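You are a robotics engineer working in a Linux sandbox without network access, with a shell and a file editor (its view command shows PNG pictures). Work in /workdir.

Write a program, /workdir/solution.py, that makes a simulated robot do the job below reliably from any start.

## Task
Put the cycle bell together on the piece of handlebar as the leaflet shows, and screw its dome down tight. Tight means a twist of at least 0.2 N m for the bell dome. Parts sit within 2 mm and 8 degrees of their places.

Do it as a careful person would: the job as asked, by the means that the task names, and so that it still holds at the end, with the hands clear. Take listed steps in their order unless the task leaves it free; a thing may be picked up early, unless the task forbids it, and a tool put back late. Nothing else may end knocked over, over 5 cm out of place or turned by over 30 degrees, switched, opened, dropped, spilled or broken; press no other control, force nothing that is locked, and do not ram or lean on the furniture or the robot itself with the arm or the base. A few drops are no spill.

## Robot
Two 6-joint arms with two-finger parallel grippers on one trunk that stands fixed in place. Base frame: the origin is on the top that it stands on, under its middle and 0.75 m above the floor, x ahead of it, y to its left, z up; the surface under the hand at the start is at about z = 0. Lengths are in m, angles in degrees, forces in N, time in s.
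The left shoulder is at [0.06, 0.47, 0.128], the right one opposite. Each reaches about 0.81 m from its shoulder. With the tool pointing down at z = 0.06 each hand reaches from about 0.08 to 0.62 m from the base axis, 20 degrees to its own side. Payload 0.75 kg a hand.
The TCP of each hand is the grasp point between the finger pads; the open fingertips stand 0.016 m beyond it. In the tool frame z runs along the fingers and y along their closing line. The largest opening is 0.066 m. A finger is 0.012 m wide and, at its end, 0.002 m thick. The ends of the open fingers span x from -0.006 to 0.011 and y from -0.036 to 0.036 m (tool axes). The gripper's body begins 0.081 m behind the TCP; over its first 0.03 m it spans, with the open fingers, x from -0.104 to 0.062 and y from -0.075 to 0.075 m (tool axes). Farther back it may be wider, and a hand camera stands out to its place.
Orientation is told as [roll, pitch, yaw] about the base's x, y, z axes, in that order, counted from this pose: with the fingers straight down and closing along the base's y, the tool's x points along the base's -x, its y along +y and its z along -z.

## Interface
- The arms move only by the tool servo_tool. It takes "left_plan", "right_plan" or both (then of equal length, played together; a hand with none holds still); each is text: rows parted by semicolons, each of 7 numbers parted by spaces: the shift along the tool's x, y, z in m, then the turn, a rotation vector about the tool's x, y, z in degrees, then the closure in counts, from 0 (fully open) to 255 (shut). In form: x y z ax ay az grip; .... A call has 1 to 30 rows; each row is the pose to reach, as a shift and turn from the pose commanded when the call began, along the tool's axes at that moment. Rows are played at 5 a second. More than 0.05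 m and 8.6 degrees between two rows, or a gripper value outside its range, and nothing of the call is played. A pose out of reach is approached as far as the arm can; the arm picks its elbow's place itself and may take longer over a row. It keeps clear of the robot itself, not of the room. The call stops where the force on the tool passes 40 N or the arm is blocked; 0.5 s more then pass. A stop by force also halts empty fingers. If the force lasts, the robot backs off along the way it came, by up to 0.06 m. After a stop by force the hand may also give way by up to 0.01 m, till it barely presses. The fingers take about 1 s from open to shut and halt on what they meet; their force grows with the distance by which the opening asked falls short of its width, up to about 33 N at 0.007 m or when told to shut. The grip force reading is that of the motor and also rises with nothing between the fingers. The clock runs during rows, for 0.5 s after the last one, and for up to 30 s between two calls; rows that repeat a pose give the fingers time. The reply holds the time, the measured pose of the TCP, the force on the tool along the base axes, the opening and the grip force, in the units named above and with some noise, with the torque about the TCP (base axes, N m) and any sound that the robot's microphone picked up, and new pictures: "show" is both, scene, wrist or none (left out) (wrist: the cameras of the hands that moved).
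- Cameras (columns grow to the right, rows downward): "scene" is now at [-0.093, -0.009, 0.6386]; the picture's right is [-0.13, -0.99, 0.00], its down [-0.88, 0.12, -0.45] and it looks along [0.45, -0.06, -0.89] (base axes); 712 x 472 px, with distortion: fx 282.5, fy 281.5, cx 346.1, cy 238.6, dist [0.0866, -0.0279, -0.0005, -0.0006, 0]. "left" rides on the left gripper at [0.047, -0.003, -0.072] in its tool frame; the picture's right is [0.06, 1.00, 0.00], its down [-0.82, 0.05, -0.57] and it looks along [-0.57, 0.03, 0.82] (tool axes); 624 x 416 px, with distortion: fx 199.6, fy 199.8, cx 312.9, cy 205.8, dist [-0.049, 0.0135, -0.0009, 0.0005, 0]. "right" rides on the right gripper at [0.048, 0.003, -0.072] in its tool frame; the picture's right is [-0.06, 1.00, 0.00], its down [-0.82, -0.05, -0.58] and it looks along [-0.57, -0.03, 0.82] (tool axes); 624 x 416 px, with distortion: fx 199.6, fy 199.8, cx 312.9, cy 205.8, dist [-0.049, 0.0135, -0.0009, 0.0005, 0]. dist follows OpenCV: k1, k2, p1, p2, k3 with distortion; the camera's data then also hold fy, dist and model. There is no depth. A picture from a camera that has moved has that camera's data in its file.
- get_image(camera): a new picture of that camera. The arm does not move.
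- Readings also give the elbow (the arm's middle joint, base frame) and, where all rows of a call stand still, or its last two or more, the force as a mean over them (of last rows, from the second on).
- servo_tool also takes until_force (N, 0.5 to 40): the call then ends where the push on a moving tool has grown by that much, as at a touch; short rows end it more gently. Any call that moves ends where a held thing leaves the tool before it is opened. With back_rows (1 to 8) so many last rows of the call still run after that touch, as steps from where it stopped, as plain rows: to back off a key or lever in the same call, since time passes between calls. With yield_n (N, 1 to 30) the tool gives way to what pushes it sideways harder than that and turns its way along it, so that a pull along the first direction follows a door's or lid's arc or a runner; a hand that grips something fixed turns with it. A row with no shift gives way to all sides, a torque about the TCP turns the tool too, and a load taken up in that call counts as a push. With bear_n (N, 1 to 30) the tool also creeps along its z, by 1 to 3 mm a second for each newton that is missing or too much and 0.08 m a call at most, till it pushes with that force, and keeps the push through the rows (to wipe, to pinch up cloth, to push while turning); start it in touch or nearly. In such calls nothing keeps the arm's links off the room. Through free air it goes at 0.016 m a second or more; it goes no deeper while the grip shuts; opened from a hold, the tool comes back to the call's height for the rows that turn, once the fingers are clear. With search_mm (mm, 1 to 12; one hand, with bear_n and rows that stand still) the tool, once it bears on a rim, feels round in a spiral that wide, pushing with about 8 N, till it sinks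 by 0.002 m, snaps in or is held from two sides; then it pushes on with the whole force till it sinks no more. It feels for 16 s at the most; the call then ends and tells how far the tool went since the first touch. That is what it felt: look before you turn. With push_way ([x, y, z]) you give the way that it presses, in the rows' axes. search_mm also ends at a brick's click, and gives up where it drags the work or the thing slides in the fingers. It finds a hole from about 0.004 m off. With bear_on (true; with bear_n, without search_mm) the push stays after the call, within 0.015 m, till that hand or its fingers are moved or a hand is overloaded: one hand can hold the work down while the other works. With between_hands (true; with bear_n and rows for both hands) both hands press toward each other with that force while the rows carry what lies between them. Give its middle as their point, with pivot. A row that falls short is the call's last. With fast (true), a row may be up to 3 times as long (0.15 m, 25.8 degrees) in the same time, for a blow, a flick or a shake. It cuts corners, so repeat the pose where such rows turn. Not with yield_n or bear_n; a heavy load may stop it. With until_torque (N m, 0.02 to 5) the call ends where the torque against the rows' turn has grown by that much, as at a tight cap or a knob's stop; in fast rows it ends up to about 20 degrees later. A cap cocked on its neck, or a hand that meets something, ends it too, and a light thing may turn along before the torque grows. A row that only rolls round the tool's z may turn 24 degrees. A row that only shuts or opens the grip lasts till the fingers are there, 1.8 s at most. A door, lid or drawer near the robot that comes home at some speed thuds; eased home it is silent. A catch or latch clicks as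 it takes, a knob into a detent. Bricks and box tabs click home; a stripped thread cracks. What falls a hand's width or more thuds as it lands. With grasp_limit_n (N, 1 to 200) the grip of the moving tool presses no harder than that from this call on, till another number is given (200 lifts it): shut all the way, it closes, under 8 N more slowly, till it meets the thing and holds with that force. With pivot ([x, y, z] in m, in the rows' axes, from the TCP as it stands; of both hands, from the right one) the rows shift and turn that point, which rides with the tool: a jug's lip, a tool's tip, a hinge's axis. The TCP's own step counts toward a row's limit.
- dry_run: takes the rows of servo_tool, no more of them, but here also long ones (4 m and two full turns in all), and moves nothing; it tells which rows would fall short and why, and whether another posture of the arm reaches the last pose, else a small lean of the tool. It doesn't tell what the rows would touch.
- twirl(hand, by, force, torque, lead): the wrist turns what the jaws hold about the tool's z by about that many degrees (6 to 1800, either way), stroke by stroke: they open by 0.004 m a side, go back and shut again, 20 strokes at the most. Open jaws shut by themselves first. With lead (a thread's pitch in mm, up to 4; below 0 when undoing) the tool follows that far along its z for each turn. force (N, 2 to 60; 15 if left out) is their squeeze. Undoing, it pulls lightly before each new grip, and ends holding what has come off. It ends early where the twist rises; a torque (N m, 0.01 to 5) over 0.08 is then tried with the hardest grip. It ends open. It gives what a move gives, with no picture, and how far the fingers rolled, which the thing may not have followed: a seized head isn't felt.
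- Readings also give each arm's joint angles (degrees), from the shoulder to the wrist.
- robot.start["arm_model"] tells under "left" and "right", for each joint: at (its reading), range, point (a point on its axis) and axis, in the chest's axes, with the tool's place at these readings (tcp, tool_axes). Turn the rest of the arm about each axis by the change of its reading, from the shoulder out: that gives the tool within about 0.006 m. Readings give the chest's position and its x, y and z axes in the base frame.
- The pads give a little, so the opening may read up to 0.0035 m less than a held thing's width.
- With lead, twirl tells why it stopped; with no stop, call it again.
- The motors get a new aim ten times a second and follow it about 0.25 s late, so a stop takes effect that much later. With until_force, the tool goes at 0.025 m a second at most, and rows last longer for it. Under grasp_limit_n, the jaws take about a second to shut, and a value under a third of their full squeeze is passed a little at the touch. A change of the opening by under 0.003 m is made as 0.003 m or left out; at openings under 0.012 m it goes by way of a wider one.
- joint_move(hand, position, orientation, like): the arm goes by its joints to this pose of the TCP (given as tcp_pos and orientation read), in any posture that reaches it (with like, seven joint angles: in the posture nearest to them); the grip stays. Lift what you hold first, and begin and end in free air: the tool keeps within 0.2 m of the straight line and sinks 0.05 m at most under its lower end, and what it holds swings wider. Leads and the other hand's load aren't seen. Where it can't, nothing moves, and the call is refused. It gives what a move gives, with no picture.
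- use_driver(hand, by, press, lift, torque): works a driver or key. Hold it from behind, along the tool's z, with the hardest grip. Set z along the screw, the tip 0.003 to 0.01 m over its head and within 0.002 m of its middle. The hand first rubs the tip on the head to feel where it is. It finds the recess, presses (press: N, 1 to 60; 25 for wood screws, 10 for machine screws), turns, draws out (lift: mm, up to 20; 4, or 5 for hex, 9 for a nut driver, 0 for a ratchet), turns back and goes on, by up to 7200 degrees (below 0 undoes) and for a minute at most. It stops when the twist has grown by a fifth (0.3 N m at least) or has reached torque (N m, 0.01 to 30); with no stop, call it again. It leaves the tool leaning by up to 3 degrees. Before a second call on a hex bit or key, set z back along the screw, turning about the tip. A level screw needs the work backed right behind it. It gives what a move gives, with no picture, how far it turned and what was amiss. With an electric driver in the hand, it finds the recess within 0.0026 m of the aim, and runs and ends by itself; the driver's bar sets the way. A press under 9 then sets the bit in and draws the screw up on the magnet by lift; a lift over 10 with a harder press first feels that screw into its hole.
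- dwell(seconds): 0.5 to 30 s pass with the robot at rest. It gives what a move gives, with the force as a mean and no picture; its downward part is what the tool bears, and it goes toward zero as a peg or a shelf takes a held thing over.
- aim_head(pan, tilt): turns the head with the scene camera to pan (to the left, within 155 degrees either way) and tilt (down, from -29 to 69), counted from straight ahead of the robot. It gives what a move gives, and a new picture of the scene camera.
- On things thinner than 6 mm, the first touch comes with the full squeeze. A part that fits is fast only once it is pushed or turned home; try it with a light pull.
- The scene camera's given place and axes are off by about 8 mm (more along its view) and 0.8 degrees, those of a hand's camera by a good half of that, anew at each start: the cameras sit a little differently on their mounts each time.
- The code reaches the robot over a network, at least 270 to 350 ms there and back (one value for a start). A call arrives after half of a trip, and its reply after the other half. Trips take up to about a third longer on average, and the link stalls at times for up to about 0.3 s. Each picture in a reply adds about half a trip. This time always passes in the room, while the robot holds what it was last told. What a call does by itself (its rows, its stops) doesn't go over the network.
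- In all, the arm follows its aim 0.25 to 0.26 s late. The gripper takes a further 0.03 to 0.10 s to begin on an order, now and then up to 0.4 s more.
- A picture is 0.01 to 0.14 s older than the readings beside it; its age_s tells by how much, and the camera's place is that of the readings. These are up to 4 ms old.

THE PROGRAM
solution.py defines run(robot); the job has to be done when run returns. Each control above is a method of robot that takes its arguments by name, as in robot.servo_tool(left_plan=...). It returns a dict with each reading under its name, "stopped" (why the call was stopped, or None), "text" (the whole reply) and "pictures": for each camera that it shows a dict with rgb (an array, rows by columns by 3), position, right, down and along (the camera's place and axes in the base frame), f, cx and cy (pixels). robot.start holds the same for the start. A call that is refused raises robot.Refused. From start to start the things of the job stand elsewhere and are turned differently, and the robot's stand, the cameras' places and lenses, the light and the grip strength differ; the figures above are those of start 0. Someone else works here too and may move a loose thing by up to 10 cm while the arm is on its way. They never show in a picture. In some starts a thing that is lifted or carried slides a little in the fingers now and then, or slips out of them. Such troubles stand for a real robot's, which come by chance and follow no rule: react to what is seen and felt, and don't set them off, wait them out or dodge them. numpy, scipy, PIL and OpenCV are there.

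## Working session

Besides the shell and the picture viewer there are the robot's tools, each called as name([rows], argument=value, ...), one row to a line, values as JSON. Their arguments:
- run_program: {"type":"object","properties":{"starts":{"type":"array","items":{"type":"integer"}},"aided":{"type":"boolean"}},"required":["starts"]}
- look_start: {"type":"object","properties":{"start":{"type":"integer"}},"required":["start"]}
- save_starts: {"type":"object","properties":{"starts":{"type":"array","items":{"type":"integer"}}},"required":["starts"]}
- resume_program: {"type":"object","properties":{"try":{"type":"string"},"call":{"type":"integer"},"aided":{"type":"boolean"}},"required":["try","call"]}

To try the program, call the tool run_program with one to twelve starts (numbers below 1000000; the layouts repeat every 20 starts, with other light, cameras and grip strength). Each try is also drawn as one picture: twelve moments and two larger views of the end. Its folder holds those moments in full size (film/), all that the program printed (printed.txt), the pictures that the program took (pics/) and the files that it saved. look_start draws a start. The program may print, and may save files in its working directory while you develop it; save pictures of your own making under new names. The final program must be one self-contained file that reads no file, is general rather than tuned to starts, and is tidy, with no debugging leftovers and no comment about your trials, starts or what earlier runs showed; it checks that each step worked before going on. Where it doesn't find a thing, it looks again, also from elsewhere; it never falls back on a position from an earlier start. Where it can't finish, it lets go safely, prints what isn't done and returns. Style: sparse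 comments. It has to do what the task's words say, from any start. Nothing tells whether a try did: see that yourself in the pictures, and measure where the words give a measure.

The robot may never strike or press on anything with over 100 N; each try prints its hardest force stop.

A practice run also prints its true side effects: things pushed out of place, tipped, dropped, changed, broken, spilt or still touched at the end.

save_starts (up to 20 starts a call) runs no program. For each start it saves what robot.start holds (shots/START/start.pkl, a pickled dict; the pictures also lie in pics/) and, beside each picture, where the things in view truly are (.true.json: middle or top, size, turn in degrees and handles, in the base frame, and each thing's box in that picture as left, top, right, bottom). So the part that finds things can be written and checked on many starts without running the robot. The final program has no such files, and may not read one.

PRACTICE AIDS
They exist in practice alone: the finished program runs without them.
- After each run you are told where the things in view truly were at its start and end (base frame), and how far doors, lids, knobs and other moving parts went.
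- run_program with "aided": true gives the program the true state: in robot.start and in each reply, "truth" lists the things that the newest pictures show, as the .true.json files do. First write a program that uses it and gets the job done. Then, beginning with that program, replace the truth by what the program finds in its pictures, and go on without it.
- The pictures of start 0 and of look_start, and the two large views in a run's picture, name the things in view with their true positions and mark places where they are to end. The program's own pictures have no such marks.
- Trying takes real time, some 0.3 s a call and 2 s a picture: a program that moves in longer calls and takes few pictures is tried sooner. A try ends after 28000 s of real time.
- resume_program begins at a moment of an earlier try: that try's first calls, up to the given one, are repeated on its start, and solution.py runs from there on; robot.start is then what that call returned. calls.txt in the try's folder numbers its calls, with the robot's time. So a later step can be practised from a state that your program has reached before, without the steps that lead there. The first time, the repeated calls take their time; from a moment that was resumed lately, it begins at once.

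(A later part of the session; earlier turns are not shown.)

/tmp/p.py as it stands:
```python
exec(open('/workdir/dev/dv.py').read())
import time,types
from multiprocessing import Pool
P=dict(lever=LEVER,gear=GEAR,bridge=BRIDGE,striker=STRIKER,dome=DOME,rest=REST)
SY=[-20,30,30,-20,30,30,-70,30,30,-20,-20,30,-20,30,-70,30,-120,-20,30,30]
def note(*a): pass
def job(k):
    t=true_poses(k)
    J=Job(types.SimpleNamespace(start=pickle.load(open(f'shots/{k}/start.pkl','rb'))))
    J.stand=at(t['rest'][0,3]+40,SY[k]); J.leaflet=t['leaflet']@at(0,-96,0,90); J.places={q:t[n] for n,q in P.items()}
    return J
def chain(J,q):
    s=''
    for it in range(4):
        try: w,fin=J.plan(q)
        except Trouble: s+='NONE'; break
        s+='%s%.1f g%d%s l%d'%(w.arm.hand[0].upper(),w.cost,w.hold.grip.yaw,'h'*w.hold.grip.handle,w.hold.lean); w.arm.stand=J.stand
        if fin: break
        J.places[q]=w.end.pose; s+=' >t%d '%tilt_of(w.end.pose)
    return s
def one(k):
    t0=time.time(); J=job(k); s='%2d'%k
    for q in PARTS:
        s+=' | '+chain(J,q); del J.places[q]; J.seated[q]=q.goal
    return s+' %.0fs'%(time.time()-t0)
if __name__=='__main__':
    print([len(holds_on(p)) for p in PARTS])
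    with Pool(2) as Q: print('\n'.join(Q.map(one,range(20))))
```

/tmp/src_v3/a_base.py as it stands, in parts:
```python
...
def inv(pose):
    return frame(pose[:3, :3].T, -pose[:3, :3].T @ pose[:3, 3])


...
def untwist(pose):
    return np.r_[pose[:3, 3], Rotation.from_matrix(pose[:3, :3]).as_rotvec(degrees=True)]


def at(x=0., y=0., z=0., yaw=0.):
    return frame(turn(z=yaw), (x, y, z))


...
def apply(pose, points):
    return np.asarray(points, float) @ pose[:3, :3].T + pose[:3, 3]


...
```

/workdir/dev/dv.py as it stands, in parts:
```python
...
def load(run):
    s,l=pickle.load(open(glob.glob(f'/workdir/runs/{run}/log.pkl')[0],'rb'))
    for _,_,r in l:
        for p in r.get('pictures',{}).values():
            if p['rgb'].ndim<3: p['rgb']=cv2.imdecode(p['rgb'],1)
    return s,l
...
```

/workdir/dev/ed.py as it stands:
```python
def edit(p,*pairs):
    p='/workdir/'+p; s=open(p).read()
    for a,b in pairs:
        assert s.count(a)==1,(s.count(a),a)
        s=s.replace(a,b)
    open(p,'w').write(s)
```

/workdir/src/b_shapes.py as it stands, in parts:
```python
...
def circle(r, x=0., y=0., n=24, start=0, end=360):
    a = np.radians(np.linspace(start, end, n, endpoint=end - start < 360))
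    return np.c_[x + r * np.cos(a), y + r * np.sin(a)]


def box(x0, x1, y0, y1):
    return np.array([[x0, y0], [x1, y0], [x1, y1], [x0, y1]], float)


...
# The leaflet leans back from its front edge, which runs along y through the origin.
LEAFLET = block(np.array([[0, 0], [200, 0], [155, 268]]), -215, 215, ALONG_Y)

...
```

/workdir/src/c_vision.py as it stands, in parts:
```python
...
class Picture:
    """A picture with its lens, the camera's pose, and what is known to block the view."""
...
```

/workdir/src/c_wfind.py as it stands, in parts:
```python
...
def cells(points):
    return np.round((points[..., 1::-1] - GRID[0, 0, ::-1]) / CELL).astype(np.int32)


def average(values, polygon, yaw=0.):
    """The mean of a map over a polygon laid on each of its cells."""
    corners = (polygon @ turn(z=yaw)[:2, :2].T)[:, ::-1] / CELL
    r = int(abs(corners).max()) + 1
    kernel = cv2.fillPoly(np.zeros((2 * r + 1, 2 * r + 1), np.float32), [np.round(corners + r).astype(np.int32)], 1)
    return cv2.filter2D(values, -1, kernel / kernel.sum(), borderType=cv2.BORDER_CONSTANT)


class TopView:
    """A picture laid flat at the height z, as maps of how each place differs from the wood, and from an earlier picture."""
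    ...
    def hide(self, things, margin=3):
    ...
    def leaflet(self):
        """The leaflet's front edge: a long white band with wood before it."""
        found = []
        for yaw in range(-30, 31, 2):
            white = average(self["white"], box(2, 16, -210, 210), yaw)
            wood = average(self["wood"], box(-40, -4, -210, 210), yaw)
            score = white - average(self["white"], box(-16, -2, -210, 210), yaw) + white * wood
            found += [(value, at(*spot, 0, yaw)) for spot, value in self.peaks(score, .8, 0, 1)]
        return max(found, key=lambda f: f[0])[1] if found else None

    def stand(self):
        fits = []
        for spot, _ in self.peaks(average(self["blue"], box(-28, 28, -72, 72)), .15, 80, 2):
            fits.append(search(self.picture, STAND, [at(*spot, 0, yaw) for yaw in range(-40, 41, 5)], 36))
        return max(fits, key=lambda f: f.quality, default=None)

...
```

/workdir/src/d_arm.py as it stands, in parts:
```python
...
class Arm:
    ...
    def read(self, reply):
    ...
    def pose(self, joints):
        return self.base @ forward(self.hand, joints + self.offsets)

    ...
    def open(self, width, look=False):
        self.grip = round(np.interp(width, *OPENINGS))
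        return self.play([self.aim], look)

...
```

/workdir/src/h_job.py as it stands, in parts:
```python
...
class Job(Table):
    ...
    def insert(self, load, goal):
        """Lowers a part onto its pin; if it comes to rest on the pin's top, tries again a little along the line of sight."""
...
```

```bash
cd /workdir; awk -F'[][]' '$2>=108 && $2<=134' runs/033_start1019/notes.txt | cut -c1-230; python3 - <<'E'
exec(open('/workdir/dev/dv.py').read())
s,l=load('033_start1019')
for i in range(122,131):
    n,k,r=l[i]; print(i+1,n,r['right_tcp_pos'],r['right_orientation'],r['right_wrist_force'],r['right_width'],[ (t['name'][5:9],t['centre']) for t in r.get('truth') or [] if 'striker'==t['name'][5:] or 'bell leaf' in t['name']])
ims=[l[i][2]['pictures']['right']['rgb'] for i in (125,126,127,128) if 'right' in l[i][2].get('pictures',{})]
cv2.imwrite('/tmp/a.png',np.vstack([np.hstack(ims[:2]),np.hstack((ims+ims)[2:4])])[...,::-1])
E
```

```text
[109]    sight [ 0.19 -0.28 -0.2  -0.06 -0.07  0.01] 0.80 291.57
[109]   RESULT gear bridge [-0.05  0.28  3.76] [ 1.99 -1.01  1.14] 0.60 128.74
[109]   RESULT thumb lever [-0.19  0.22  0.01] [ 0.05 -0.03 -0.21] 0.72 84.42
[109] ===== assemble striker
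[112]   sees striker 0.44 [ 378.68 -153.45    0.  ] 33.98 0.00 moved 0.09
[112]   sees striker rest 0.94 [ 188.82 -194.47    0.01] 90.88 0.00 moved 6.37
[112]  plan right RELAY to tilt 0 8.18 (0, 0, 16.6, 0, 11.5, 3.6, 0, False, 0) lean -24 open 25.50 costs 1.06 1.03 [125.   0.]
[114]   sees striker 0.22 [ 367.69 -168.69    0.01] 136.52 0.00 moved 18.79
[114]  plan right final 4.98 (0, 0, 17.6, 90, 41, 4, 0.25, False, 0) lean -12 open 55 costs 2.29 2.70 [226.2   23.24]
[116]   refit [-0.29 -0.05 -0.27] -1.42 0.22 at [ 367.4  -168.73   -0.26]
[116] TROUBLE the striker has moved
[118] ===== assemble striker
[120]   sees striker 0.42 [ 378.74 -153.58    0.  ] 33.30 0.00 moved 18.72
[120]  plan right final 8.10 (0, 0, 17.6, 90, 41, 4, 0.25, False, 0) lean 0 open 55 costs 6.43 1.67 [226.2   23.24]
[123]   sees striker 0.53 [ 369.42 -149.81   -0.04] 34.32 0.00 moved 10.05
[123]   sees striker rest 0.76 [ 177.92 -191.05   -0.  ] 90.14 0.00 moved 11.39
[123]  plan right final 6.26 (0, 0, 17.6, 90, 41, 4, 0.25, False, 0) lean 0 open 55 costs 4.59 1.67 [226.2   23.24]
[125]   refit [ 0.06  0.12 -0.7 ] -0.30 0.59 at [ 369.49 -149.69   -0.75]
[126]   refit [ 0.18 -0.11 -0.17] 0.07 0.57 at [ 369.66 -149.8    -0.92]
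[127]   at [-0.38  1.38  3.2 ] [-1.9, -0.8, 6.7]
[128]   at [ 0.09  1.59 -0.41] [-3.9, -0.3, 7.6]
[129]   at [-0.61 -0.73 -0.8 ] [1.5, 2.2, 0.4]
[131]    held [ 0.37  0.01 -0.06 -0.16  0.14  0.14] 0.56 loose [ 0.41  0.01 -0.13 -0.15  0.23  0.15] 0.56
[131]   width 40.00 32.50 miss [ 0.73  0.   -0.77]
[132]    held [-0.03 -0.02  0.1  -0.    0.1   0.04] 0.62 loose [-0.07 -0.02  0.19  0.    0.25  0.06] 0.62
[134]    held [-0.03 -0.05  0.16 -0.05  0.24  0.02] 0.61 loose [-0.11 -0.05  0.33 -0.16  0.55 -0.02] 0.61
[134]    sight [ 0.03 -0.52 -0.2  -0.09 -0.08  0.  ] 0.80 270.72
[134]   offset [ 0.55  0.81 37.99] [ 0.38 -0.4  -0.32] over entry 8.99 [1.0, 1.5, 0.1]
123 servo_tool [0.3795, -0.148, 0.1168] [0.3, 0.6, -56.7] [-2.6, -1.9, -1.6] 0.0656 [('stri', [0.37, -0.142, 0.011]), ('leaf', [0.467, 0.108, 0.133])]
124 servo_tool [0.38, -0.1478, 0.1174] [0.3, 0.6, -56.7] [-2.5, -1.7, -0.3] 0.0557 [('stri', [0.37, -0.142, 0.011]), ('leaf', [0.467, 0.108, 0.133])]
125 servo_tool [0.3698, -0.1428, 0.0618] [0.1, 1.1, -55.4] [-0.3, 0.5, 2.4] 0.0557 [('stri', [0.37, -0.142, 0.011]), ('leaf', [0.467, 0.108, 0.133])]
126 servo_tool [0.3695, -0.1435, 0.0408] [0.2, 1.3, -56.3] [0.4, 0.6, 1.8] 0.0557 [('stri', [0.37, -0.142, 0.011]), ('leaf', [0.467, 0.108, 0.133])]
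127 servo_tool [0.3706, -0.1431, 0.034] [0.3, 1.1, -56.0] [-1.9, -0.8, 6.7] 0.0557 [('stri', [0.37, -0.142, 0.011]), ('leaf', [0.469, 0.109, 0.133])]
128 servo_tool [0.3711, -0.1429, 0.0304] [0.4, 1.1, -55.7] [-3.9, -0.3, 7.6] 0.0557 [('stri', [0.37, -0.142, 0.011]), ('leaf', [0.47, 0.11, 0.133])]
129 servo_tool [0.3704, -0.1452, 0.03] [-0.1, 1.0, -56.1] [1.5, 2.2, 0.4] 0.0557 [('stri', [0.37, -0.142, 0.011]), ('leaf', [0.471, 0.11, 0.133])]
130 servo_tool [0.3704, -0.1453, 0.0301] [-0.2, 1.0, -56.1] [-1.7, -0.9, -1.1] 0.0557 [('stri', [0.37, -0.142, 0.011]), ('leaf', [0.471, 0.11, 0.133])]
131 servo_tool [0.3705, -0.1452, 0.0301] [-0.1, 1.0, -56.1] [-0.5, 0.0, -0.1] 0.04 [('stri', [0.369, -0.142, 0.011]), ('leaf', [0.471, 0.11, 0.133])]Traceback (most recent call last):
  File "<stdin>", line 6, in <module>
    return _nx.concatenate(arrs, 1, dtype=dtype, casting=casting)
           ~~~~~~~~~~~~~~~^^^^^^^^^^^^^^^^^^^^^^^^^^^^^^^^^^^^^^^
ValueError: need at least one array to concatenate
```

View /tmp/a.png

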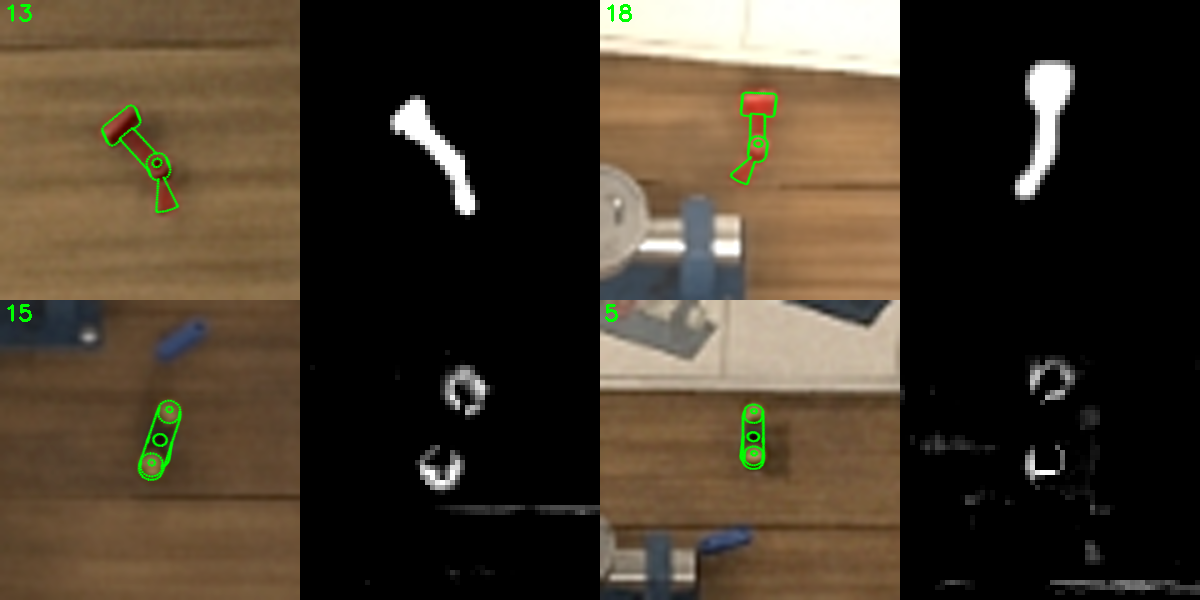

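```bash
cd /workdir; cat dev/replay.py | head -40; cat > /tmp/lf.py <<'E'
exec(open('/workdir/dev/dv.py').read())
import re
from multiprocessing import Pool
def one(d):
    s,l=load(d); out=[]
    T=None
    for n,k,r in l:
        for t in r.get('truth') or []:
            if t['name']=='bell leaflet' and T is None: T=at(*np.array(t['centre'][:2])*1000,0,t['yaw'])@at(0,-96,0,90)
            if t['name']=='bell dome': S=np.array(t['centre'][:2])*1000
    if T is None: return d
    for n,k,r in l:
        if n=='aim_head':
            p=Picture(r['pictures']['scene']); v=TopView(p); L=v.leaflet()
            if not out: 
                v.hide([(LEAFLET,L)],7); st=v.stand().pose[:2,3]
            out.append(untwist(inv(T)@at(*(S-st))@L)[[0,1,5]].round())
            if len(out)==4: break
    return '%s T(%d,%d) %s'%(d,*T[:2,3],' '.join(str(o.astype(int)) for o in out))
if __name__=='__main__':
    with Pool(2) as P: print('\n'.join(P.map(one,[d.split('/')[-1] for a in ('033','031','023') for d in sorted(glob.glob(f'/workdir/runs/{a}_*'))])))
E
OMP_NUM_THREADS=1 python3 /tmp/lf.py
```

```text
import pickle,glob,cv2,numpy as np,types
class Done(BaseException): pass
def replay(run,upto=None,patch=None,src=None,quiet=True):
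    """Runs a try's program on its logged replies; returns its namespace with JOB."""
    d=glob.glob(f'/workdir/runs/{run}')[0]
    start,log=pickle.load(open(d+'/log.pkl','rb'))
    code=open(src or d+'/solution.py').read().split('\n# DEV')[0]
    ns={'note':(lambda *a:None) if quiet else (lambda *a:print('[%d]'%R.n,*a)),'print':lambda *a:None}
    class R:
        n=0
        class Refused(Exception): pass
        def __getattr__(s,name):
            def f(**k):
                if R.n>=min(len(log),upto or 1e9): raise Done()
                o=log[R.n]; R.n+=1
                if o[0]!=name: print('differs at',R.n); raise Done()
                r=o[2]
                return {**r,'pictures':{c:{**p,'rgb':cv2.imdecode(p['rgb'],1)} for c,p in r.get('pictures',{}).items()}}
            return f
    R.start=start
    exec(compile(code,d+'/solution.py','exec'),ns); ns['R']=R; ns['LOG']=log
    if patch: patch(ns)
    ns['JOB']=ns['Job'](R())
    try: ns['JOB'].work()
    except Done: pass
    return ns
033_start1010 T(353,-11) [ 0 -1  0] [ 0 -1  0] [ 0 -1  0] [ 0 -1  0]
033_start1019 T(371,111) [ 8 -4  0] [ 9 16  0] [ 9 16  0] [ 9 16  0]
031_start340 T(548,-30) [0 4 0] [0 4 0] [0 4 0] [0 4 0]
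031_start341 T(550,119) [ 2 -1  1] [ 2 -1  1] [ 2 -1  1] [ 2 -1  1]
031_start342 T(435,70) [3 0 1] [1 2 1] [1 2 1] [1 2 1]
031_start343 T(424,-79) [ 5 -9  1] [ 5 -9  1] [ 5 -9  1] [ 5 -9  1]
031_start344 T(548,4) [ 9 -9  0] [ 9 -9  0] [ 9 -9  0] [ 9 -9  0]
031_start345 T(470,-59) [6 2 1] [ 6 -4  1] [ 6 -4  1] [ 6 -4  1]
031_start346 T(437,-57) [ 5  4 -1] [ 5  4 -1] [ 5  4 -1] [ 5  4 -1]
031_start347 T(533,-22) [-5  1 -2] [-5  1 -2] [-5  1 -2] [-5  1 -2]
031_start348 T(541,-9) [1 2 0] [1 2 0] [1 2 0] [1 2 0]
031_start349 T(543,-20) [-1 -1  0] [-1 -1  0] [-1 -1  0] [-1 -1  0]
023_start160 T(548,-31) [8 4 2] [8 4 2] [8 4 2] [8 4 2]
023_start162 T(435,70) [2 4 1] [2 4 1] [2 4 1] [2 4 1]
023_start164 T(548,4) [ 6 -6  0] [6 2 0] [6 2 0] [6 2 0]
023_start165 T(470,-60) [ 0 -2  1] [ 0 -2  1] [ 0 -2  1] [ 0 -2  1]
023_start167 T(533,-22) [-3  0  0] [-3  0  0] [-3  2  0] [-3  0  0]
023_start170 T(353,-11) [5 9 0] [5 9 0] [5 9 0] [5 9 0]
023_start172 T(493,-20) [-1 -4  0] [-1 -4  0] [-1 -4  0] [-1 -4  0]
023_start173 T(495,32) [ 1  3 -2] [ 1  3 -2] [ 1  3 -2] [ 1  3 -2]
023_start175 T(433,92) [-3 -3  1] [-3 -3  1] [-3 -3  1] [-3 -3  1]
023_start177 T(501,-121) [ 2 -4  0] [ 2 -4  0] [ 2 -4  0] [ 2 -4  0]
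023_start178 T(402,56) [ 3 -4 -1] [ 3 -4 -1] [ 3 -4 -1] [ 3 -2 -1]
023_start179 T(371,109) [-3  1 -1] [-3  1 -1] [-3  1 -1] [-3  1 -1]
```

```bash
cd /workdir; grep -v servo_tool runs/032_start1010/calls.txt | tr '\n' ';'; echo; grep -v servo_tool runs/033_start1010/calls.txt | tr '\n' ';'; echo; grep -n "plan\|=====" runs/033_start1010/notes.txt | cut -c1-170; ls runs/032_start1010/pics/*.png | wc -l
```

```text
3 6.3 s aim_head;4 9.2 s aim_head;39 122.5 s aim_head;74 227.7 s aim_head;105 311.2 s aim_head;132 394.1 s aim_head;149 445.9 s aim_head;200 606.6 s get_image;213 634.5 s get_image;227 663.7 s get_image;
3 6.3 s aim_head;4 9.4 s aim_head;40 123.5 s aim_head;90 266.6 s aim_head;114 341.5 s aim_head;148 450.9 s aim_head;193 571.4 s get_image;207 600.8 s get_image;220 628.4 s get_image;
1:[0] ===== find_stand
2:[3] ===== assemble thumb lever
9:[4]  plan right final 2.84 (0, 0, 7, 180, 8.7, 3, 0.0, False, 0) lean 0 open 22.70 costs 0.25 1.59 [209.   -19.98]
17:[16]  plan right final 1.84 (0, 0, 7, 180, 8.7, 3, 0.0, False, 0) lean 0 open 22.70 costs 0.25 1.60 [207.39 -20.46]
44:[37] ===== assemble gear wheel
48:[40]  plan left final 1.56 (0, 0, 6.7, 0, 18, 3.7, 0, False, 0) lean 0 open 32 costs 0.04 0.51 [226.25 -32.82]
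55:[51]  plan left final 0.56 (0, 0, 6.7, 0, 18, 3.7, 0, False, 0) lean 0 open 32 costs 0.05 0.51 [226.18 -32.82]
103:[87] ===== assemble gear bridge
105:[90]  plan right final 8.04 (8, 0, 3.15, 0, 8, 2.6, 1.5, False, 0) lean 12 open 22 costs 2.62 5.43 [217.1  -26.64]
108:[92]  plan right final 8.02 (8, 0, 3.15, 0, 8, 2.6, 1.5, False, 0) lean 12 open 22 costs 2.60 5.43 [217.1  -26.64]
130:[111] ===== assemble striker
133:[114]  plan left final 4.49 (0, 0, 17.6, 90, 41, 4, 0.25, False, 0) lean 0 open 55 costs 2.82 1.67 [226.31 -17.82]
136:[119]  plan right final 4.26 (0, 0, 17.6, 90, 41, 4, 0.25, False, 0) lean 0 open 55 costs 2.59 1.67 [226.31 -17.82]
138:[126]  plan right final 2.66 (0, 0, 17.6, 90, 41, 4, 0.25, False, 0) lean 0 open 55 costs 0.99 1.67 [226.31 -17.82]
164:[145] ===== assemble dome
167:[148]  plan right final 0.17 (0, 0, 7.5, 0, 58.6, 3.5, 0, False, 0) lean 0 open 65.60 costs 0.16 0.01 [226.31 -17.82]
169:[152]  plan right final 0.17 (0, 0, 7.5, 0, 58.6, 3.5, 0, False, 0) lean 0 open 65.60 costs 0.16 0.01 [226.31 -17.82]
200:[175] ===== screw
221:[241] ===== verify
225:[243] ===== retire
107
```

View /workdir/runs/032_start1010/film.png

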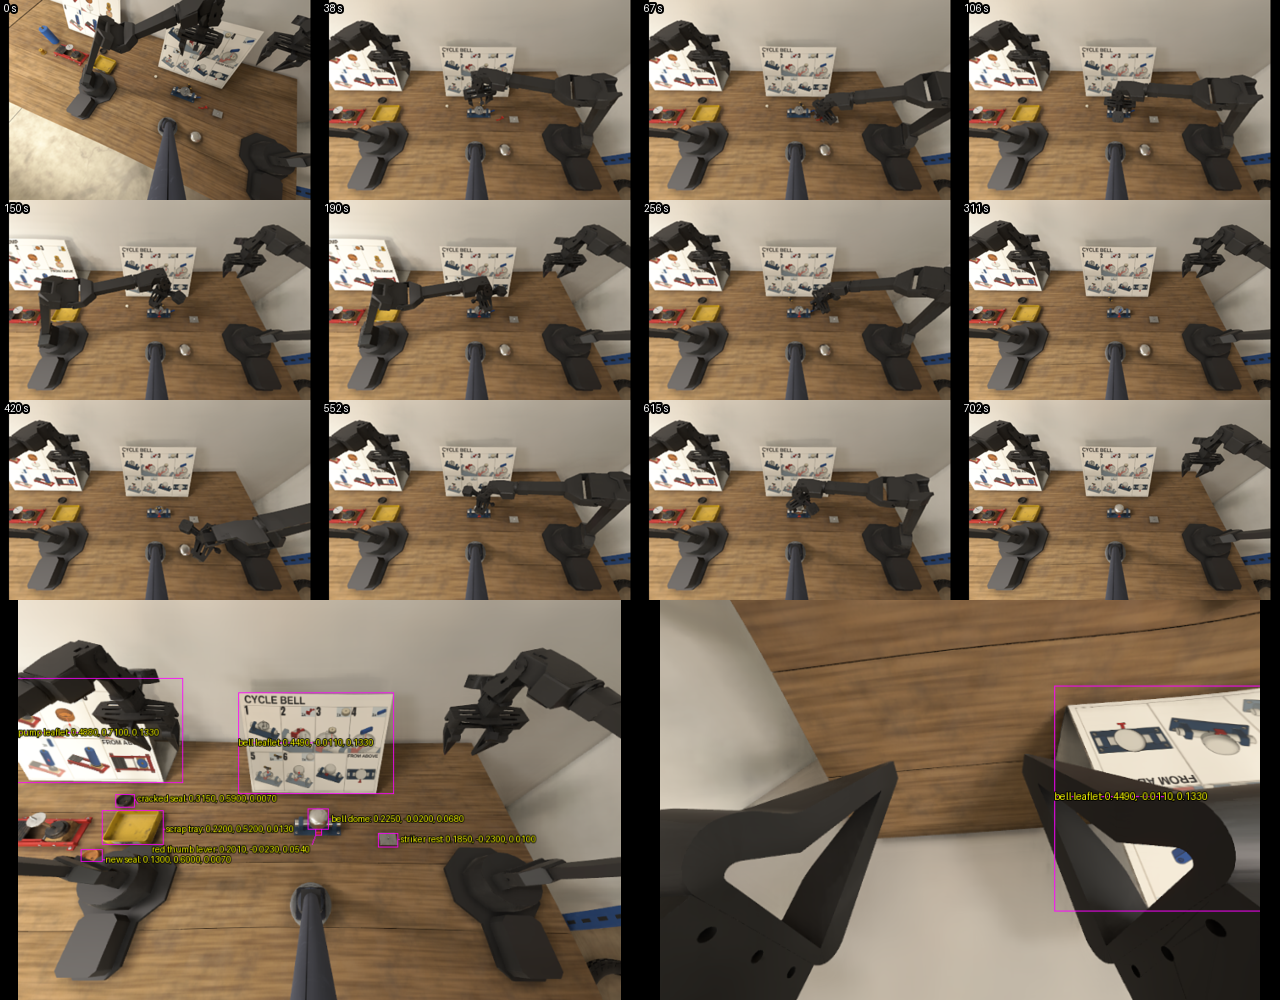

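```bash
cd /workdir; sed -n 132,150p runs/032_start1010/calls.txt | tr '\n' ';'; echo; sed -n 148,166p runs/033_start1010/calls.txt | tr '\n' ';'; echo; ls runs/032_start1010/pics/ | grep png | sed -n 66,84p | tr '\n' ' '; cat runs/032_start1010/printed.txt
```

```text
132 394.1 s aim_head;133 398.5 s servo_tool;134 403.7 s servo_tool;135 408.5 s servo_tool;136 410.4 s servo_tool;137 414.0 s servo_tool;138 419.6 s servo_tool;139 422.7 s servo_tool;140 425.0 s servo_tool;141 427.7 s servo_tool;142 428.9 s servo_tool;143 430.9 s servo_tool;144 433.2 s servo_tool;145 436.4 s servo_tool;146 437.7 s servo_tool;147 442.6 s servo_tool;148 444.5 s servo_tool;149 445.9 s aim_head;150 451.0 s servo_tool;
148 450.9 s aim_head;149 455.9 s servo_tool;150 461.4 s servo_tool;151 466.3 s servo_tool;152 468.2 s servo_tool;153 472.2 s servo_tool;154 475.0 s servo_tool;155 477.2 s servo_tool;156 479.9 s servo_tool;157 481.8 s servo_tool;158 483.6 s servo_tool;159 485.5 s servo_tool;160 486.8 s servo_tool;161 488.8 s servo_tool;162 491.1 s servo_tool;163 496.9 s servo_tool;164 498.6 s servo_tool;165 502.4 s servo_tool;166 504.5 s servo_tool;
148_right.png 151_right.png 152_right.png 153_right.png 154_right.png 156_right.png 157_right.png 163_right.png 167_scene.png 171_right.png 175_right.png 176_right.png 179_right.png 180_right.png 186_scene.png 189_right.png 190_right.png 191_right.png 196_right.png Trouble: the right hand was stopped on its way.
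The bell is together; its dome took a twist of 0.57 N m.
```

```bash
cd /workdir; cat > solution.py <<'E'
def run(robot):
    print(robot.start.get("stopped"), robot.start["text"][:900])
E
```

```text
(no output)
```

resume_program(try="032_start1010", call=138)

```text
start 1010: the program ran to its end; ended at 420 s after 0 calls; force stops 0; side effects: none; picture: runs/034_start1010/film.png
truly, at the start (base frame, m): red thumb lever middle [0.188, -0.147, 0.008], turned 41.0 degrees; cream gear wheel middle [0.275, 0.183, 0.005], turned -119.0 degrees; blue gear bridge middle [0.242, -0.107, 0.003], turned -71.0 degrees; bell striker middle [0.284, -0.038, 0.011], turned 38.0 degrees; bell dome middle [0.015, -0.151, 0.015], turned 100.0 degrees; bell leaflet middle [0.449, -0.011, 0.133], turned -90.0 degrees; striker rest middle [0.185, -0.23, 0.01], turned -90.0 degrees
truly, at the end (base frame, m): red thumb lever middle [0.201, -0.023, 0.054], turned -86.0 degrees; cream gear wheel middle [0.225, -0.035, 0.051], turned -115.0 degrees; blue gear bridge middle [0.216, -0.028, 0.06], turned 146.0 degrees; bell striker middle [0.225, -0.02, 0.06], turned -89.0 degrees; bell dome middle [0.015, -0.151, 0.015], turned 100.0 degrees; striker rest middle [0.185, -0.23, 0.01], turned -90.0 degrees; scrap tray middle [0.22, 0.52, 0.013], turned -90.0 degrees; cracked seal middle [0.315, 0.59, 0.007], turned -90.0 degrees; new seal middle [0.13, 0.6, 0.007], turned -90.0 degrees; pump leaflet middle [0.488, 0.71, 0.133], turned -90.0 degrees; bell leaflet middle [0.449, -0.011, 0.133], turned -90.0 degrees
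None t: 419.6
left_tcp_pos: [0.3394, 0.3686, 0.2294]
left_orientation: [-2.1, -0.4, -0.4]
left_wrist_force: [0.5, 0.6, 0.3]
left_wrist_torque: [0.01, 0.0, 0.0]
left_width: 0.0653
left_finger_force: 0.0
left_joint angles: [18.7, -12.5, 0.0, 103.4, 1.8, 88.0, 18.2]
left_elbow: [0.0541, 0.472, 0.4342]
right_tcp_pos: [0.0248, -0.192, 0.0869]
right_orientation: [-2.5, -1.6, 59.2]
right_wrist_force: [-0.1, -3.8, 0.0]
right_wrist_torque: [-0.12, -0.02, -0.02]
right_width: 0.0659
right_finger_force: 0.0
right_joint angles: [99.3, -7.5, 0.0, 126.8, -3.4, 61.2, 41.7]
right_elbow: [0.057, -0.4508, 0.4331]
right joints allow a turn about the tool's z of: [130.0, -210.0]
chest position: [0.0, 0.0001, 0.128]
chest axes: [[1.0, 0.0, 0.0], [0.0, 1.0, 0.0], [0.0, 0.0, 1.0]]
head pan, tilt: [0.0, 57.9]
```

resume_program(try="032_start1010", call=141)

```text
start 1010: the program ran to its end; ended at 428 s after 0 calls; force stops 0; side effects: none; picture: runs/035_start1010/film.png
truly, at the start (base frame, m): red thumb lever middle [0.188, -0.147, 0.008], turned 41.0 degrees; cream gear wheel middle [0.275, 0.183, 0.005], turned -119.0 degrees; blue gear bridge middle [0.242, -0.107, 0.003], turned -71.0 degrees; bell striker middle [0.284, -0.038, 0.011], turned 38.0 degrees; bell dome middle [0.015, -0.151, 0.015], turned 100.0 degrees; bell leaflet middle [0.449, -0.011, 0.133], turned -90.0 degrees; striker rest middle [0.185, -0.23, 0.01], turned -90.0 degrees
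truly, at the end (base frame, m): red thumb lever middle [0.201, -0.023, 0.054], turned -86.0 degrees; cream gear wheel middle [0.225, -0.035, 0.051], turned -115.0 degrees; blue gear bridge middle [0.216, -0.028, 0.06], turned 146.0 degrees; bell striker middle [0.225, -0.02, 0.06], turned -89.0 degrees; bell dome middle [0.015, -0.151, 0.015], turned 100.0 degrees; striker rest middle [0.185, -0.23, 0.01], turned -90.0 degrees; scrap tray middle [0.22, 0.52, 0.013], turned -90.0 degrees; cracked seal middle [0.315, 0.59, 0.007], turned -90.0 degrees; new seal middle [0.13, 0.6, 0.007], turned -90.0 degrees; pump leaflet middle [0.488, 0.71, 0.133], turned -90.0 degrees; bell leaflet middle [0.449, -0.011, 0.133], turned -90.0 degrees
None t: 427.7
left_tcp_pos: [0.3394, 0.3686, 0.2294]
left_orientation: [-2.1, -0.4, -0.4]
left_wrist_force: [0.5, 0.6, 0.3]
left_wrist_torque: [0.01, 0.0, 0.0]
left_width: 0.0653
left_finger_force: 0.0
left_joint angles: [18.7, -12.5, 0.0, 103.4, 1.8, 88.0, 18.2]
left_elbow: [0.0541, 0.472, 0.4342]
right_tcp_pos: [0.0211, -0.1483, 0.0164]
right_orientation: [-0.5, -2.0, 16.5]
right_wrist_force: [-0.9, 0.6, 2.4]
right_wrist_torque: [-0.13, -0.06, 0.01]
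right_width: 0.0659
right_finger_force: 0.0
right_joint angles: [98.1, 8.2, 0.0, 123.7, -2.8, 48.4, 83.5]
right_elbow: [0.046, -0.3688, 0.4171]
right joints allow a turn about the tool's z of: [90.0, -260.0]
chest position: [0.0, 0.0001, 0.128]
chest axes: [[1.0, 0.0, 0.0], [0.0, 1.0, 0.0], [0.0, 0.0, 1.0]]
head pan, tilt: [0.0, 57.9]
```

```bash
cd /workdir; cp dev/final_v4.py solution.py
```

```text
(no output)
```

```bash
cd /workdir; cat > solution.py <<'E'
def run(robot):
    s = robot.start
    print(s.get("stopped"), [l for l in s["text"].split("\n") if not l.startswith(("left", "chest", "head"))])
E
```

```text
(no output)
```

resume_program(try="032_start1010", call=145)

```text
start 1010: the program ran to its end; ended at 439 s after 0 calls; force stops 0; side effects: bell dome is still touched; picture: runs/036_start1010/film.png
truly, at the start (base frame, m): red thumb lever middle [0.188, -0.147, 0.008], turned 41.0 degrees; cream gear wheel middle [0.275, 0.183, 0.005], turned -119.0 degrees; blue gear bridge middle [0.242, -0.107, 0.003], turned -71.0 degrees; bell striker middle [0.284, -0.038, 0.011], turned 38.0 degrees; bell dome middle [0.015, -0.151, 0.015], turned 100.0 degrees; bell leaflet middle [0.449, -0.011, 0.133], turned -90.0 degrees; striker rest middle [0.185, -0.23, 0.01], turned -90.0 degrees
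truly, at the end (base frame, m): bell dome middle [0.144, -0.043, 0.184], turned 143.0 degrees; striker rest middle [0.185, -0.23, 0.01], turned -90.0 degrees; scrap tray middle [0.22, 0.52, 0.013], turned -90.0 degrees; bell leaflet middle [0.449, -0.011, 0.133], turned -90.0 degrees; cracked seal middle [0.315, 0.59, 0.007], turned -90.0 degrees; new seal middle [0.13, 0.6, 0.007], turned -90.0 degrees; pump leaflet middle [0.488, 0.71, 0.133], turned -90.0 degrees
None ['t: 438.8', 'right_tcp_pos: [0.1475, -0.0369, 0.1854]', 'right_orientation: [-2.3, 0.0, 58.1]', 'right_wrist_force: [-1.9, -5.9, -2.7]', 'right_wrist_torque: [0.15, 0.01, -0.01]', 'right_width: 0.0582', 'right_finger_force: 24.6', 'right_joint angles: [79.5, 17.1, 0.0, 75.3, -2.1, 88.5, 21.4]', 'right_elbow: [0.086, -0.3268, 0.3971]', "right joints allow a turn about the tool's z of: [150.0, -190.0]"]
```

```bash
cd /workdir; cp dev/final_v4.py solution.py
```

```text
(no output)
```

```bash
cd /workdir/runs/032_start1010/pics; ls | grep png | sed -n 74,88p | tr '\n' ' '; python3 - <<'E'
import cv2,numpy as np,glob
fs=['167_scene.png','179_right.png','180_right.png','186_scene.png']
ims=[cv2.resize(cv2.imread(f),(624,416)) for f in fs]
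for im,f in zip(ims,fs): cv2.putText(im,f,(5,20),0,.7,(0,255,0),2)
cv2.imwrite('/tmp/b1010.png',np.vstack([np.hstack(ims[:2]),np.hstack(ims[2:])]))
E
```

```text
167_scene.png 171_right.png 175_right.png 176_right.png 179_right.png 180_right.png 186_scene.png 189_right.png 190_right.png 191_right.png 196_right.png 198_right.png 200_right.png 201_right.png 204_right.png 
```

View /tmp/b1010.png

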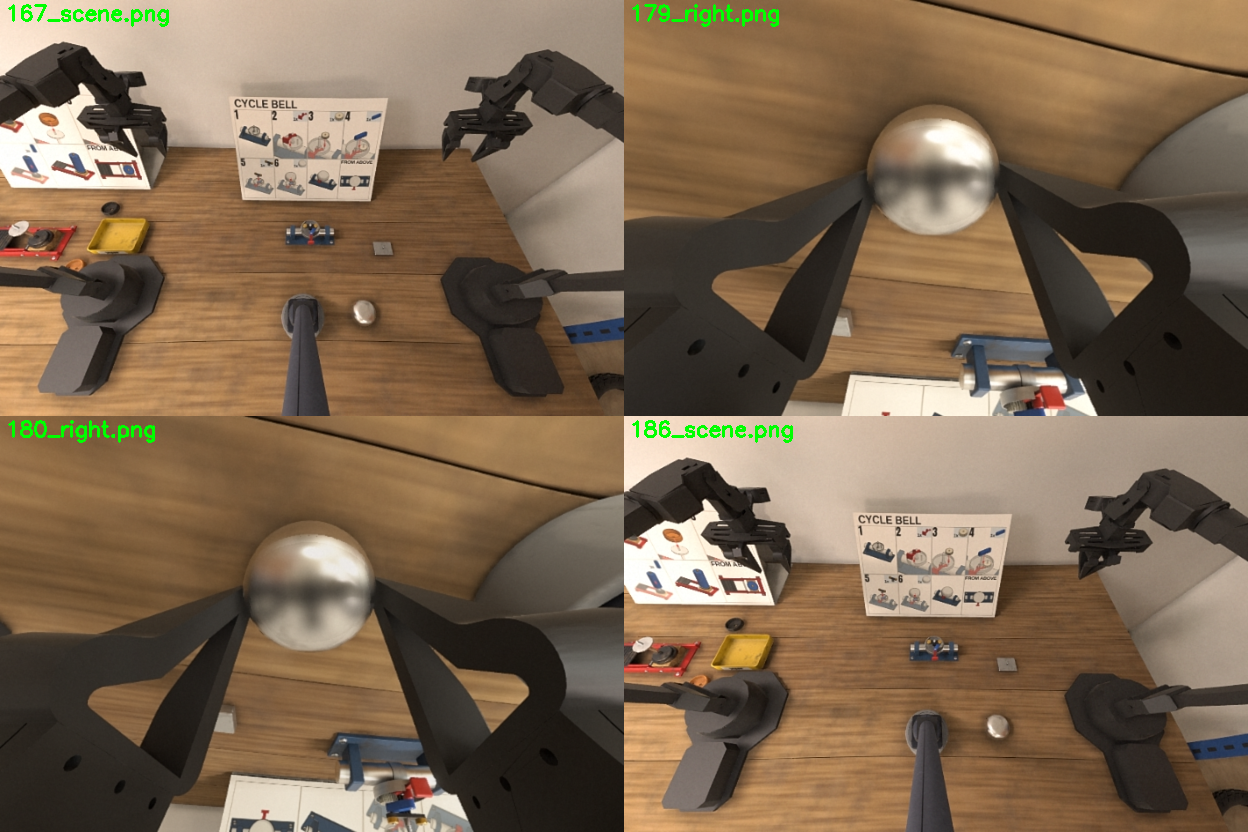

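```bash
cd /workdir; cat > /tmp/lf2.py <<'E'
exec(open('/workdir/dev/dv.py').read())
ims=[]
for d in ('033_start1019','031_start344','023_start170'):
    s,l=load(d)
    print([t for t in l[0][2]['truth'] if t['name']=='bell leaflet'][:1])
    for r in [r for n,k,r in l if n=='aim_head'][:2]:
        p=Picture(r['pictures']['scene']); v=TopView(p); L=v.leaflet()
        im=cv2.cvtColor((v['white']*255).astype('uint8'),cv2.COLOR_GRAY2BGR)
        pts=cells(apply(L,[[0,-210,0],[0,210,0]])); 
        for q in pts: cv2.circle(im,tuple(q.tolist()),2,(0,0,255),-1)
        c=cells(L[:3,3]); ims.append(cv2.resize(im[c[1]-25:c[1]+45,max(0,c[0]-140):max(0,c[0]-140)+280] if c[0]<300 else im[c[1]-25:c[1]+45,-280:],None,fx=2,fy=2,interpolation=0))
cv2.imwrite('/tmp/lf2.png',np.vstack([np.hstack(ims[i:i+2]) for i in (0,2,4)]))
E
python3 /tmp/lf2.py
```

```text
[{'name': 'bell leaflet', 'centre': [0.467, 0.108, 0.133], 'size': [0.42, 0.193, 0.265], 'yaw': -92.0, 'tilt': 0, 'foot_top_z': [0.0, 0.265]}]
[{'name': 'bell leaflet', 'centre': [0.644, 0.005, 0.133], 'size': [0.42, 0.193, 0.265], 'yaw': -90.0, 'tilt': 0, 'foot_top_z': [0.0, 0.265]}]
[{'name': 'bell leaflet', 'centre': [0.449, -0.011, 0.133], 'size': [0.42, 0.193, 0.265], 'yaw': -90.0, 'tilt': 0, 'foot_top_z': [0.0, 0.265]}]
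```

View /tmp/lf2.png

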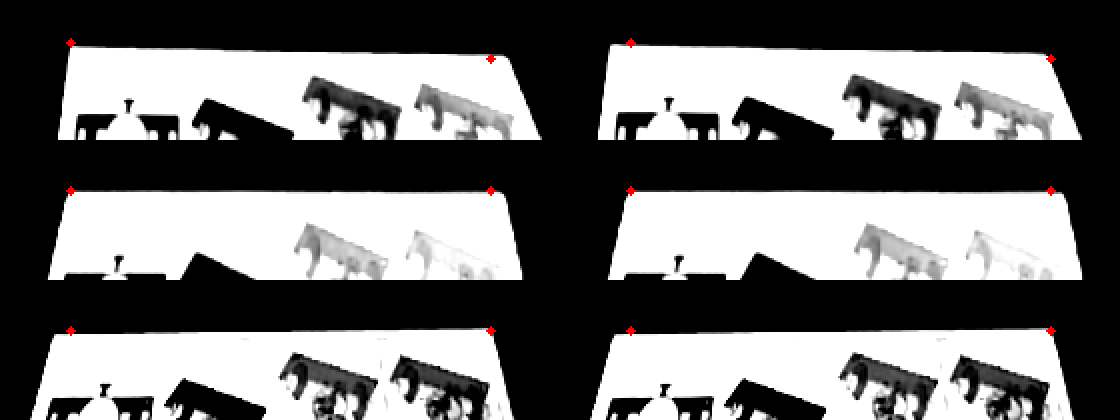

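```bash
cd /workdir; python3 - <<'E'
import sys; sys.path.insert(0,'dev')
from ed import edit
edit('src/c_wfind.py',
('''        found = []
        for yaw in range(-30, 31, 2):
            white = average(self["white"], box(2, 16, -210, 210), yaw)
''','''        found, band = [], np.array([[2, -240], [16, -195], [16, 195], [2, 240.]])
        for yaw in range(-30, 31, 2):
            white = average(self["white"], band, yaw)
'''))
edit('src/b_shapes.py',("[155, 268]]), -215, 215,","[155, 268]]), -220, 220,"))
E
sed -i "s/for a in ('033','031','023')/for a in ('033','031','023','021')/; s/if len(out)==4/if len(out)==2/" /tmp/lf.py; OMP_NUM_THREADS=1 python3 /tmp/lf.py | paste - - 
```

```text
033_start1010 T(353,-11) [0 3 0] [0 3 0]	033_start1019 T(371,111) [8 0 0] [8 2 0]
031_start340 T(548,-30) [ 0 10  0] [ 0 10  0]	031_start341 T(550,119) [2 5 1] [2 5 1]
031_start342 T(435,70) [3 2 1] [1 2 1]	031_start343 T(424,-79) [ 5 -9  1] [ 5 -9  1]
031_start344 T(548,4) [ 9 -5  0] [ 9 -7  0]	031_start345 T(470,-59) [ 6 -4  1] [ 6 -4  1]
031_start346 T(437,-57) [ 5  0 -1] [ 5  0 -1]	031_start347 T(533,-22) [-5 -1 -2] [-5 -1 -2]
031_start348 T(541,-9) [1 2 0] [1 0 0]	031_start349 T(543,-20) [-1 -1  0] [-1 -1  0]
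023_start160 T(548,-31) [8 2 2] [8 2 2]	023_start162 T(435,70) [2 8 1] [2 8 1]
023_start164 T(548,4) [ 6 -4  0] [ 6 -4  0]	023_start165 T(470,-60) [ 0 -2  1] [ 0 -2  1]
023_start167 T(533,-22) [-3 -2  0] [-3 -2  0]	023_start170 T(353,-11) [ 5 -1  0] [ 5 -1  0]
023_start172 T(493,-20) [-1 -4  0] [-1 -4  0]	023_start173 T(495,32) [ 1  5 -2] [ 1  5 -2]
023_start175 T(433,92) [-3 -3  1] [-3 -3  1]	023_start177 T(501,-121) [ 2 -4  0] [ 2 -4  0]
023_start178 T(402,56) [ 4  9 -1] [ 4  9 -1]	023_start179 T(371,109) [-3 -1 -1] [-3 -1 -1]
021_start140 T(548,-31) [-3 -3  0] [-3 -5  0]	021_start141 T(550,119) [4 7 1] [4 7 1]
021_start142 T(435,70) [ 0 -2  1] [ 0 -2  1]	021_start144 T(548,4) [2 1 0] [2 1 0]
021_start145 T(470,-60) [-3  2  1] [-3  0  1]	021_start148 T(541,-9) [-2  4  0] [-2  6  0]
021_start151 T(367,75) [ 0 -5  0] [ 0 -3  0]	021_start154 T(493,-70) [ 4 -4  0] [ 4 -4  0]
021_start156 T(553,-205) [ 3 -3  0] [ 3 -5  0]	021_start159 T(371,111) [ 2 -2  0] [ 2 -2  0]
```

```bash
cd /workdir; OMP_NUM_THREADS=1 timeout 560 python3 /tmp/p.py | cut -c1-190; python3 dev/final.py && python3 -m py_compile solution.py && cp solution.py dev/final_v5.py; md5sum solution.py
```

```text
[276, 30, 210, 77, 30]
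 0 | L3.5 g0 l-12 | L3.7 g0 l-12 | R4.0 g90 l0 | R1.9 g90 l0 | L1.0 g0 l-12 5s
 1 | R5.0 g180 l12 | L1.6 g0 l0 | L3.8 g90 l0 | L6.0 g90 l-12 | L0.0 g0 l0 5s
 2 | R2.7 g180 l0 | L3.2 g0 l0 | R2.7 g90 l0 | L1.9 g90 l0 | R0.5 g0 l0 7s
 3 | L3.1 g180 l0 | L0.5 g0 l0 | L6.2 g90 l12 | R3.0 g90 l0 | R0.0 g0 l0 7s
 4 | L2.7 g180 l0 | R3.0 g0 l12 | R5.9 g90 l-12 | L2.4 g90 l0 | L0.0 g0 l0 5s
 5 | L2.7 g180 l0 | L0.5 g0 l0 | R7.9 g0 l0 >t0 R2.5 g90 l0 | R3.0 g90 l0 | L0.0 g0 l0 8s
 6 | R2.9 g180 l0 | R0.8 g0 l0 | R2.8 g90 l0 | R3.5 g90 l12 | R0.0 g0 l0 6s
 7 | L2.9 g180 l0 | L0.5 g0 l0 | R6.9 g90 l-12 | R4.5 g90 l12 | L0.0 g0 l0 6s
 8 | L2.8 g180 l0 | R2.9 g0 l12 | R10.5 g90 l24 >t0 L2.7 g90 l0 | L3.4 g90 l-12 | L0.0 g0 l0 7s
 9 | L5.0 g340 l-12 | R1.8 g0 l0 | R2.5 g90 l0 | R2.0 g90 l0 | R0.0 g0 l0 6s
10 | R2.8 g180 l0 | L1.6 g0 l0 | R8.0 g0 l12 | R3.2 g90 l0 | R0.2 g0 l0 7s
11 | L2.8 g180 l0 | L1.7 g0 l12 | L2.9 g90 l0 | L3.6 g90 l0 | L0.2 g0 l0 7s
12 | R2.8 g180 l0 | R0.8 g0 l0 | R2.6 g90 l0 | R1.9 g90 l0 | L1.0 g0 l0 7s
13 | L2.9 g180 l0 | R1.9 g0 l0 | L2.9 g90 l0 | L2.0 g90 l0 | L0.1 g0 l0 7s
14 | R3.2 g180 l0 | R0.9 g0 l0 | R13.4 g0 l12 | R4.4 g90 l12 | R0.2 g0 l0 7s
15 | L2.7 g180 l0 | L0.8 g0 l0 | R3.6 g90 l0 | L2.0 g90 l0 | L0.0 g0 l0 7s
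16 | R4.1 g180 l12 | R4.8 g0 l36 | R2.5 g90 l0 | R1.9 g90 l0 | R0.0 g0 l0 5s
17 | R2.9 g180 l0 | L5.1 g0 l-12 | R2.5 g90 l0 | L3.6 g90 l12 | R0.0 g0 l0 6s
18 | R4.7 g20 l0 | R0.8 g0 l0 | R2.6 g90 l0 | R2.0 g90 l0 | R0.0 g0 l0 7s
19 | L3.1 g180 l0 | L3.4 g0 l12 | L3.2 g90 l0 | R10.5 g0 l-24 >t0 L2.1 g90 l0 | L0.0 g0 l0 8s
unused ['__getitem__']
attrs once []
1782 lines; over 140: 0 over 130: 1 over 120: 43
92c987355a995f66b1e9c593e8e1c993  solution.py
```

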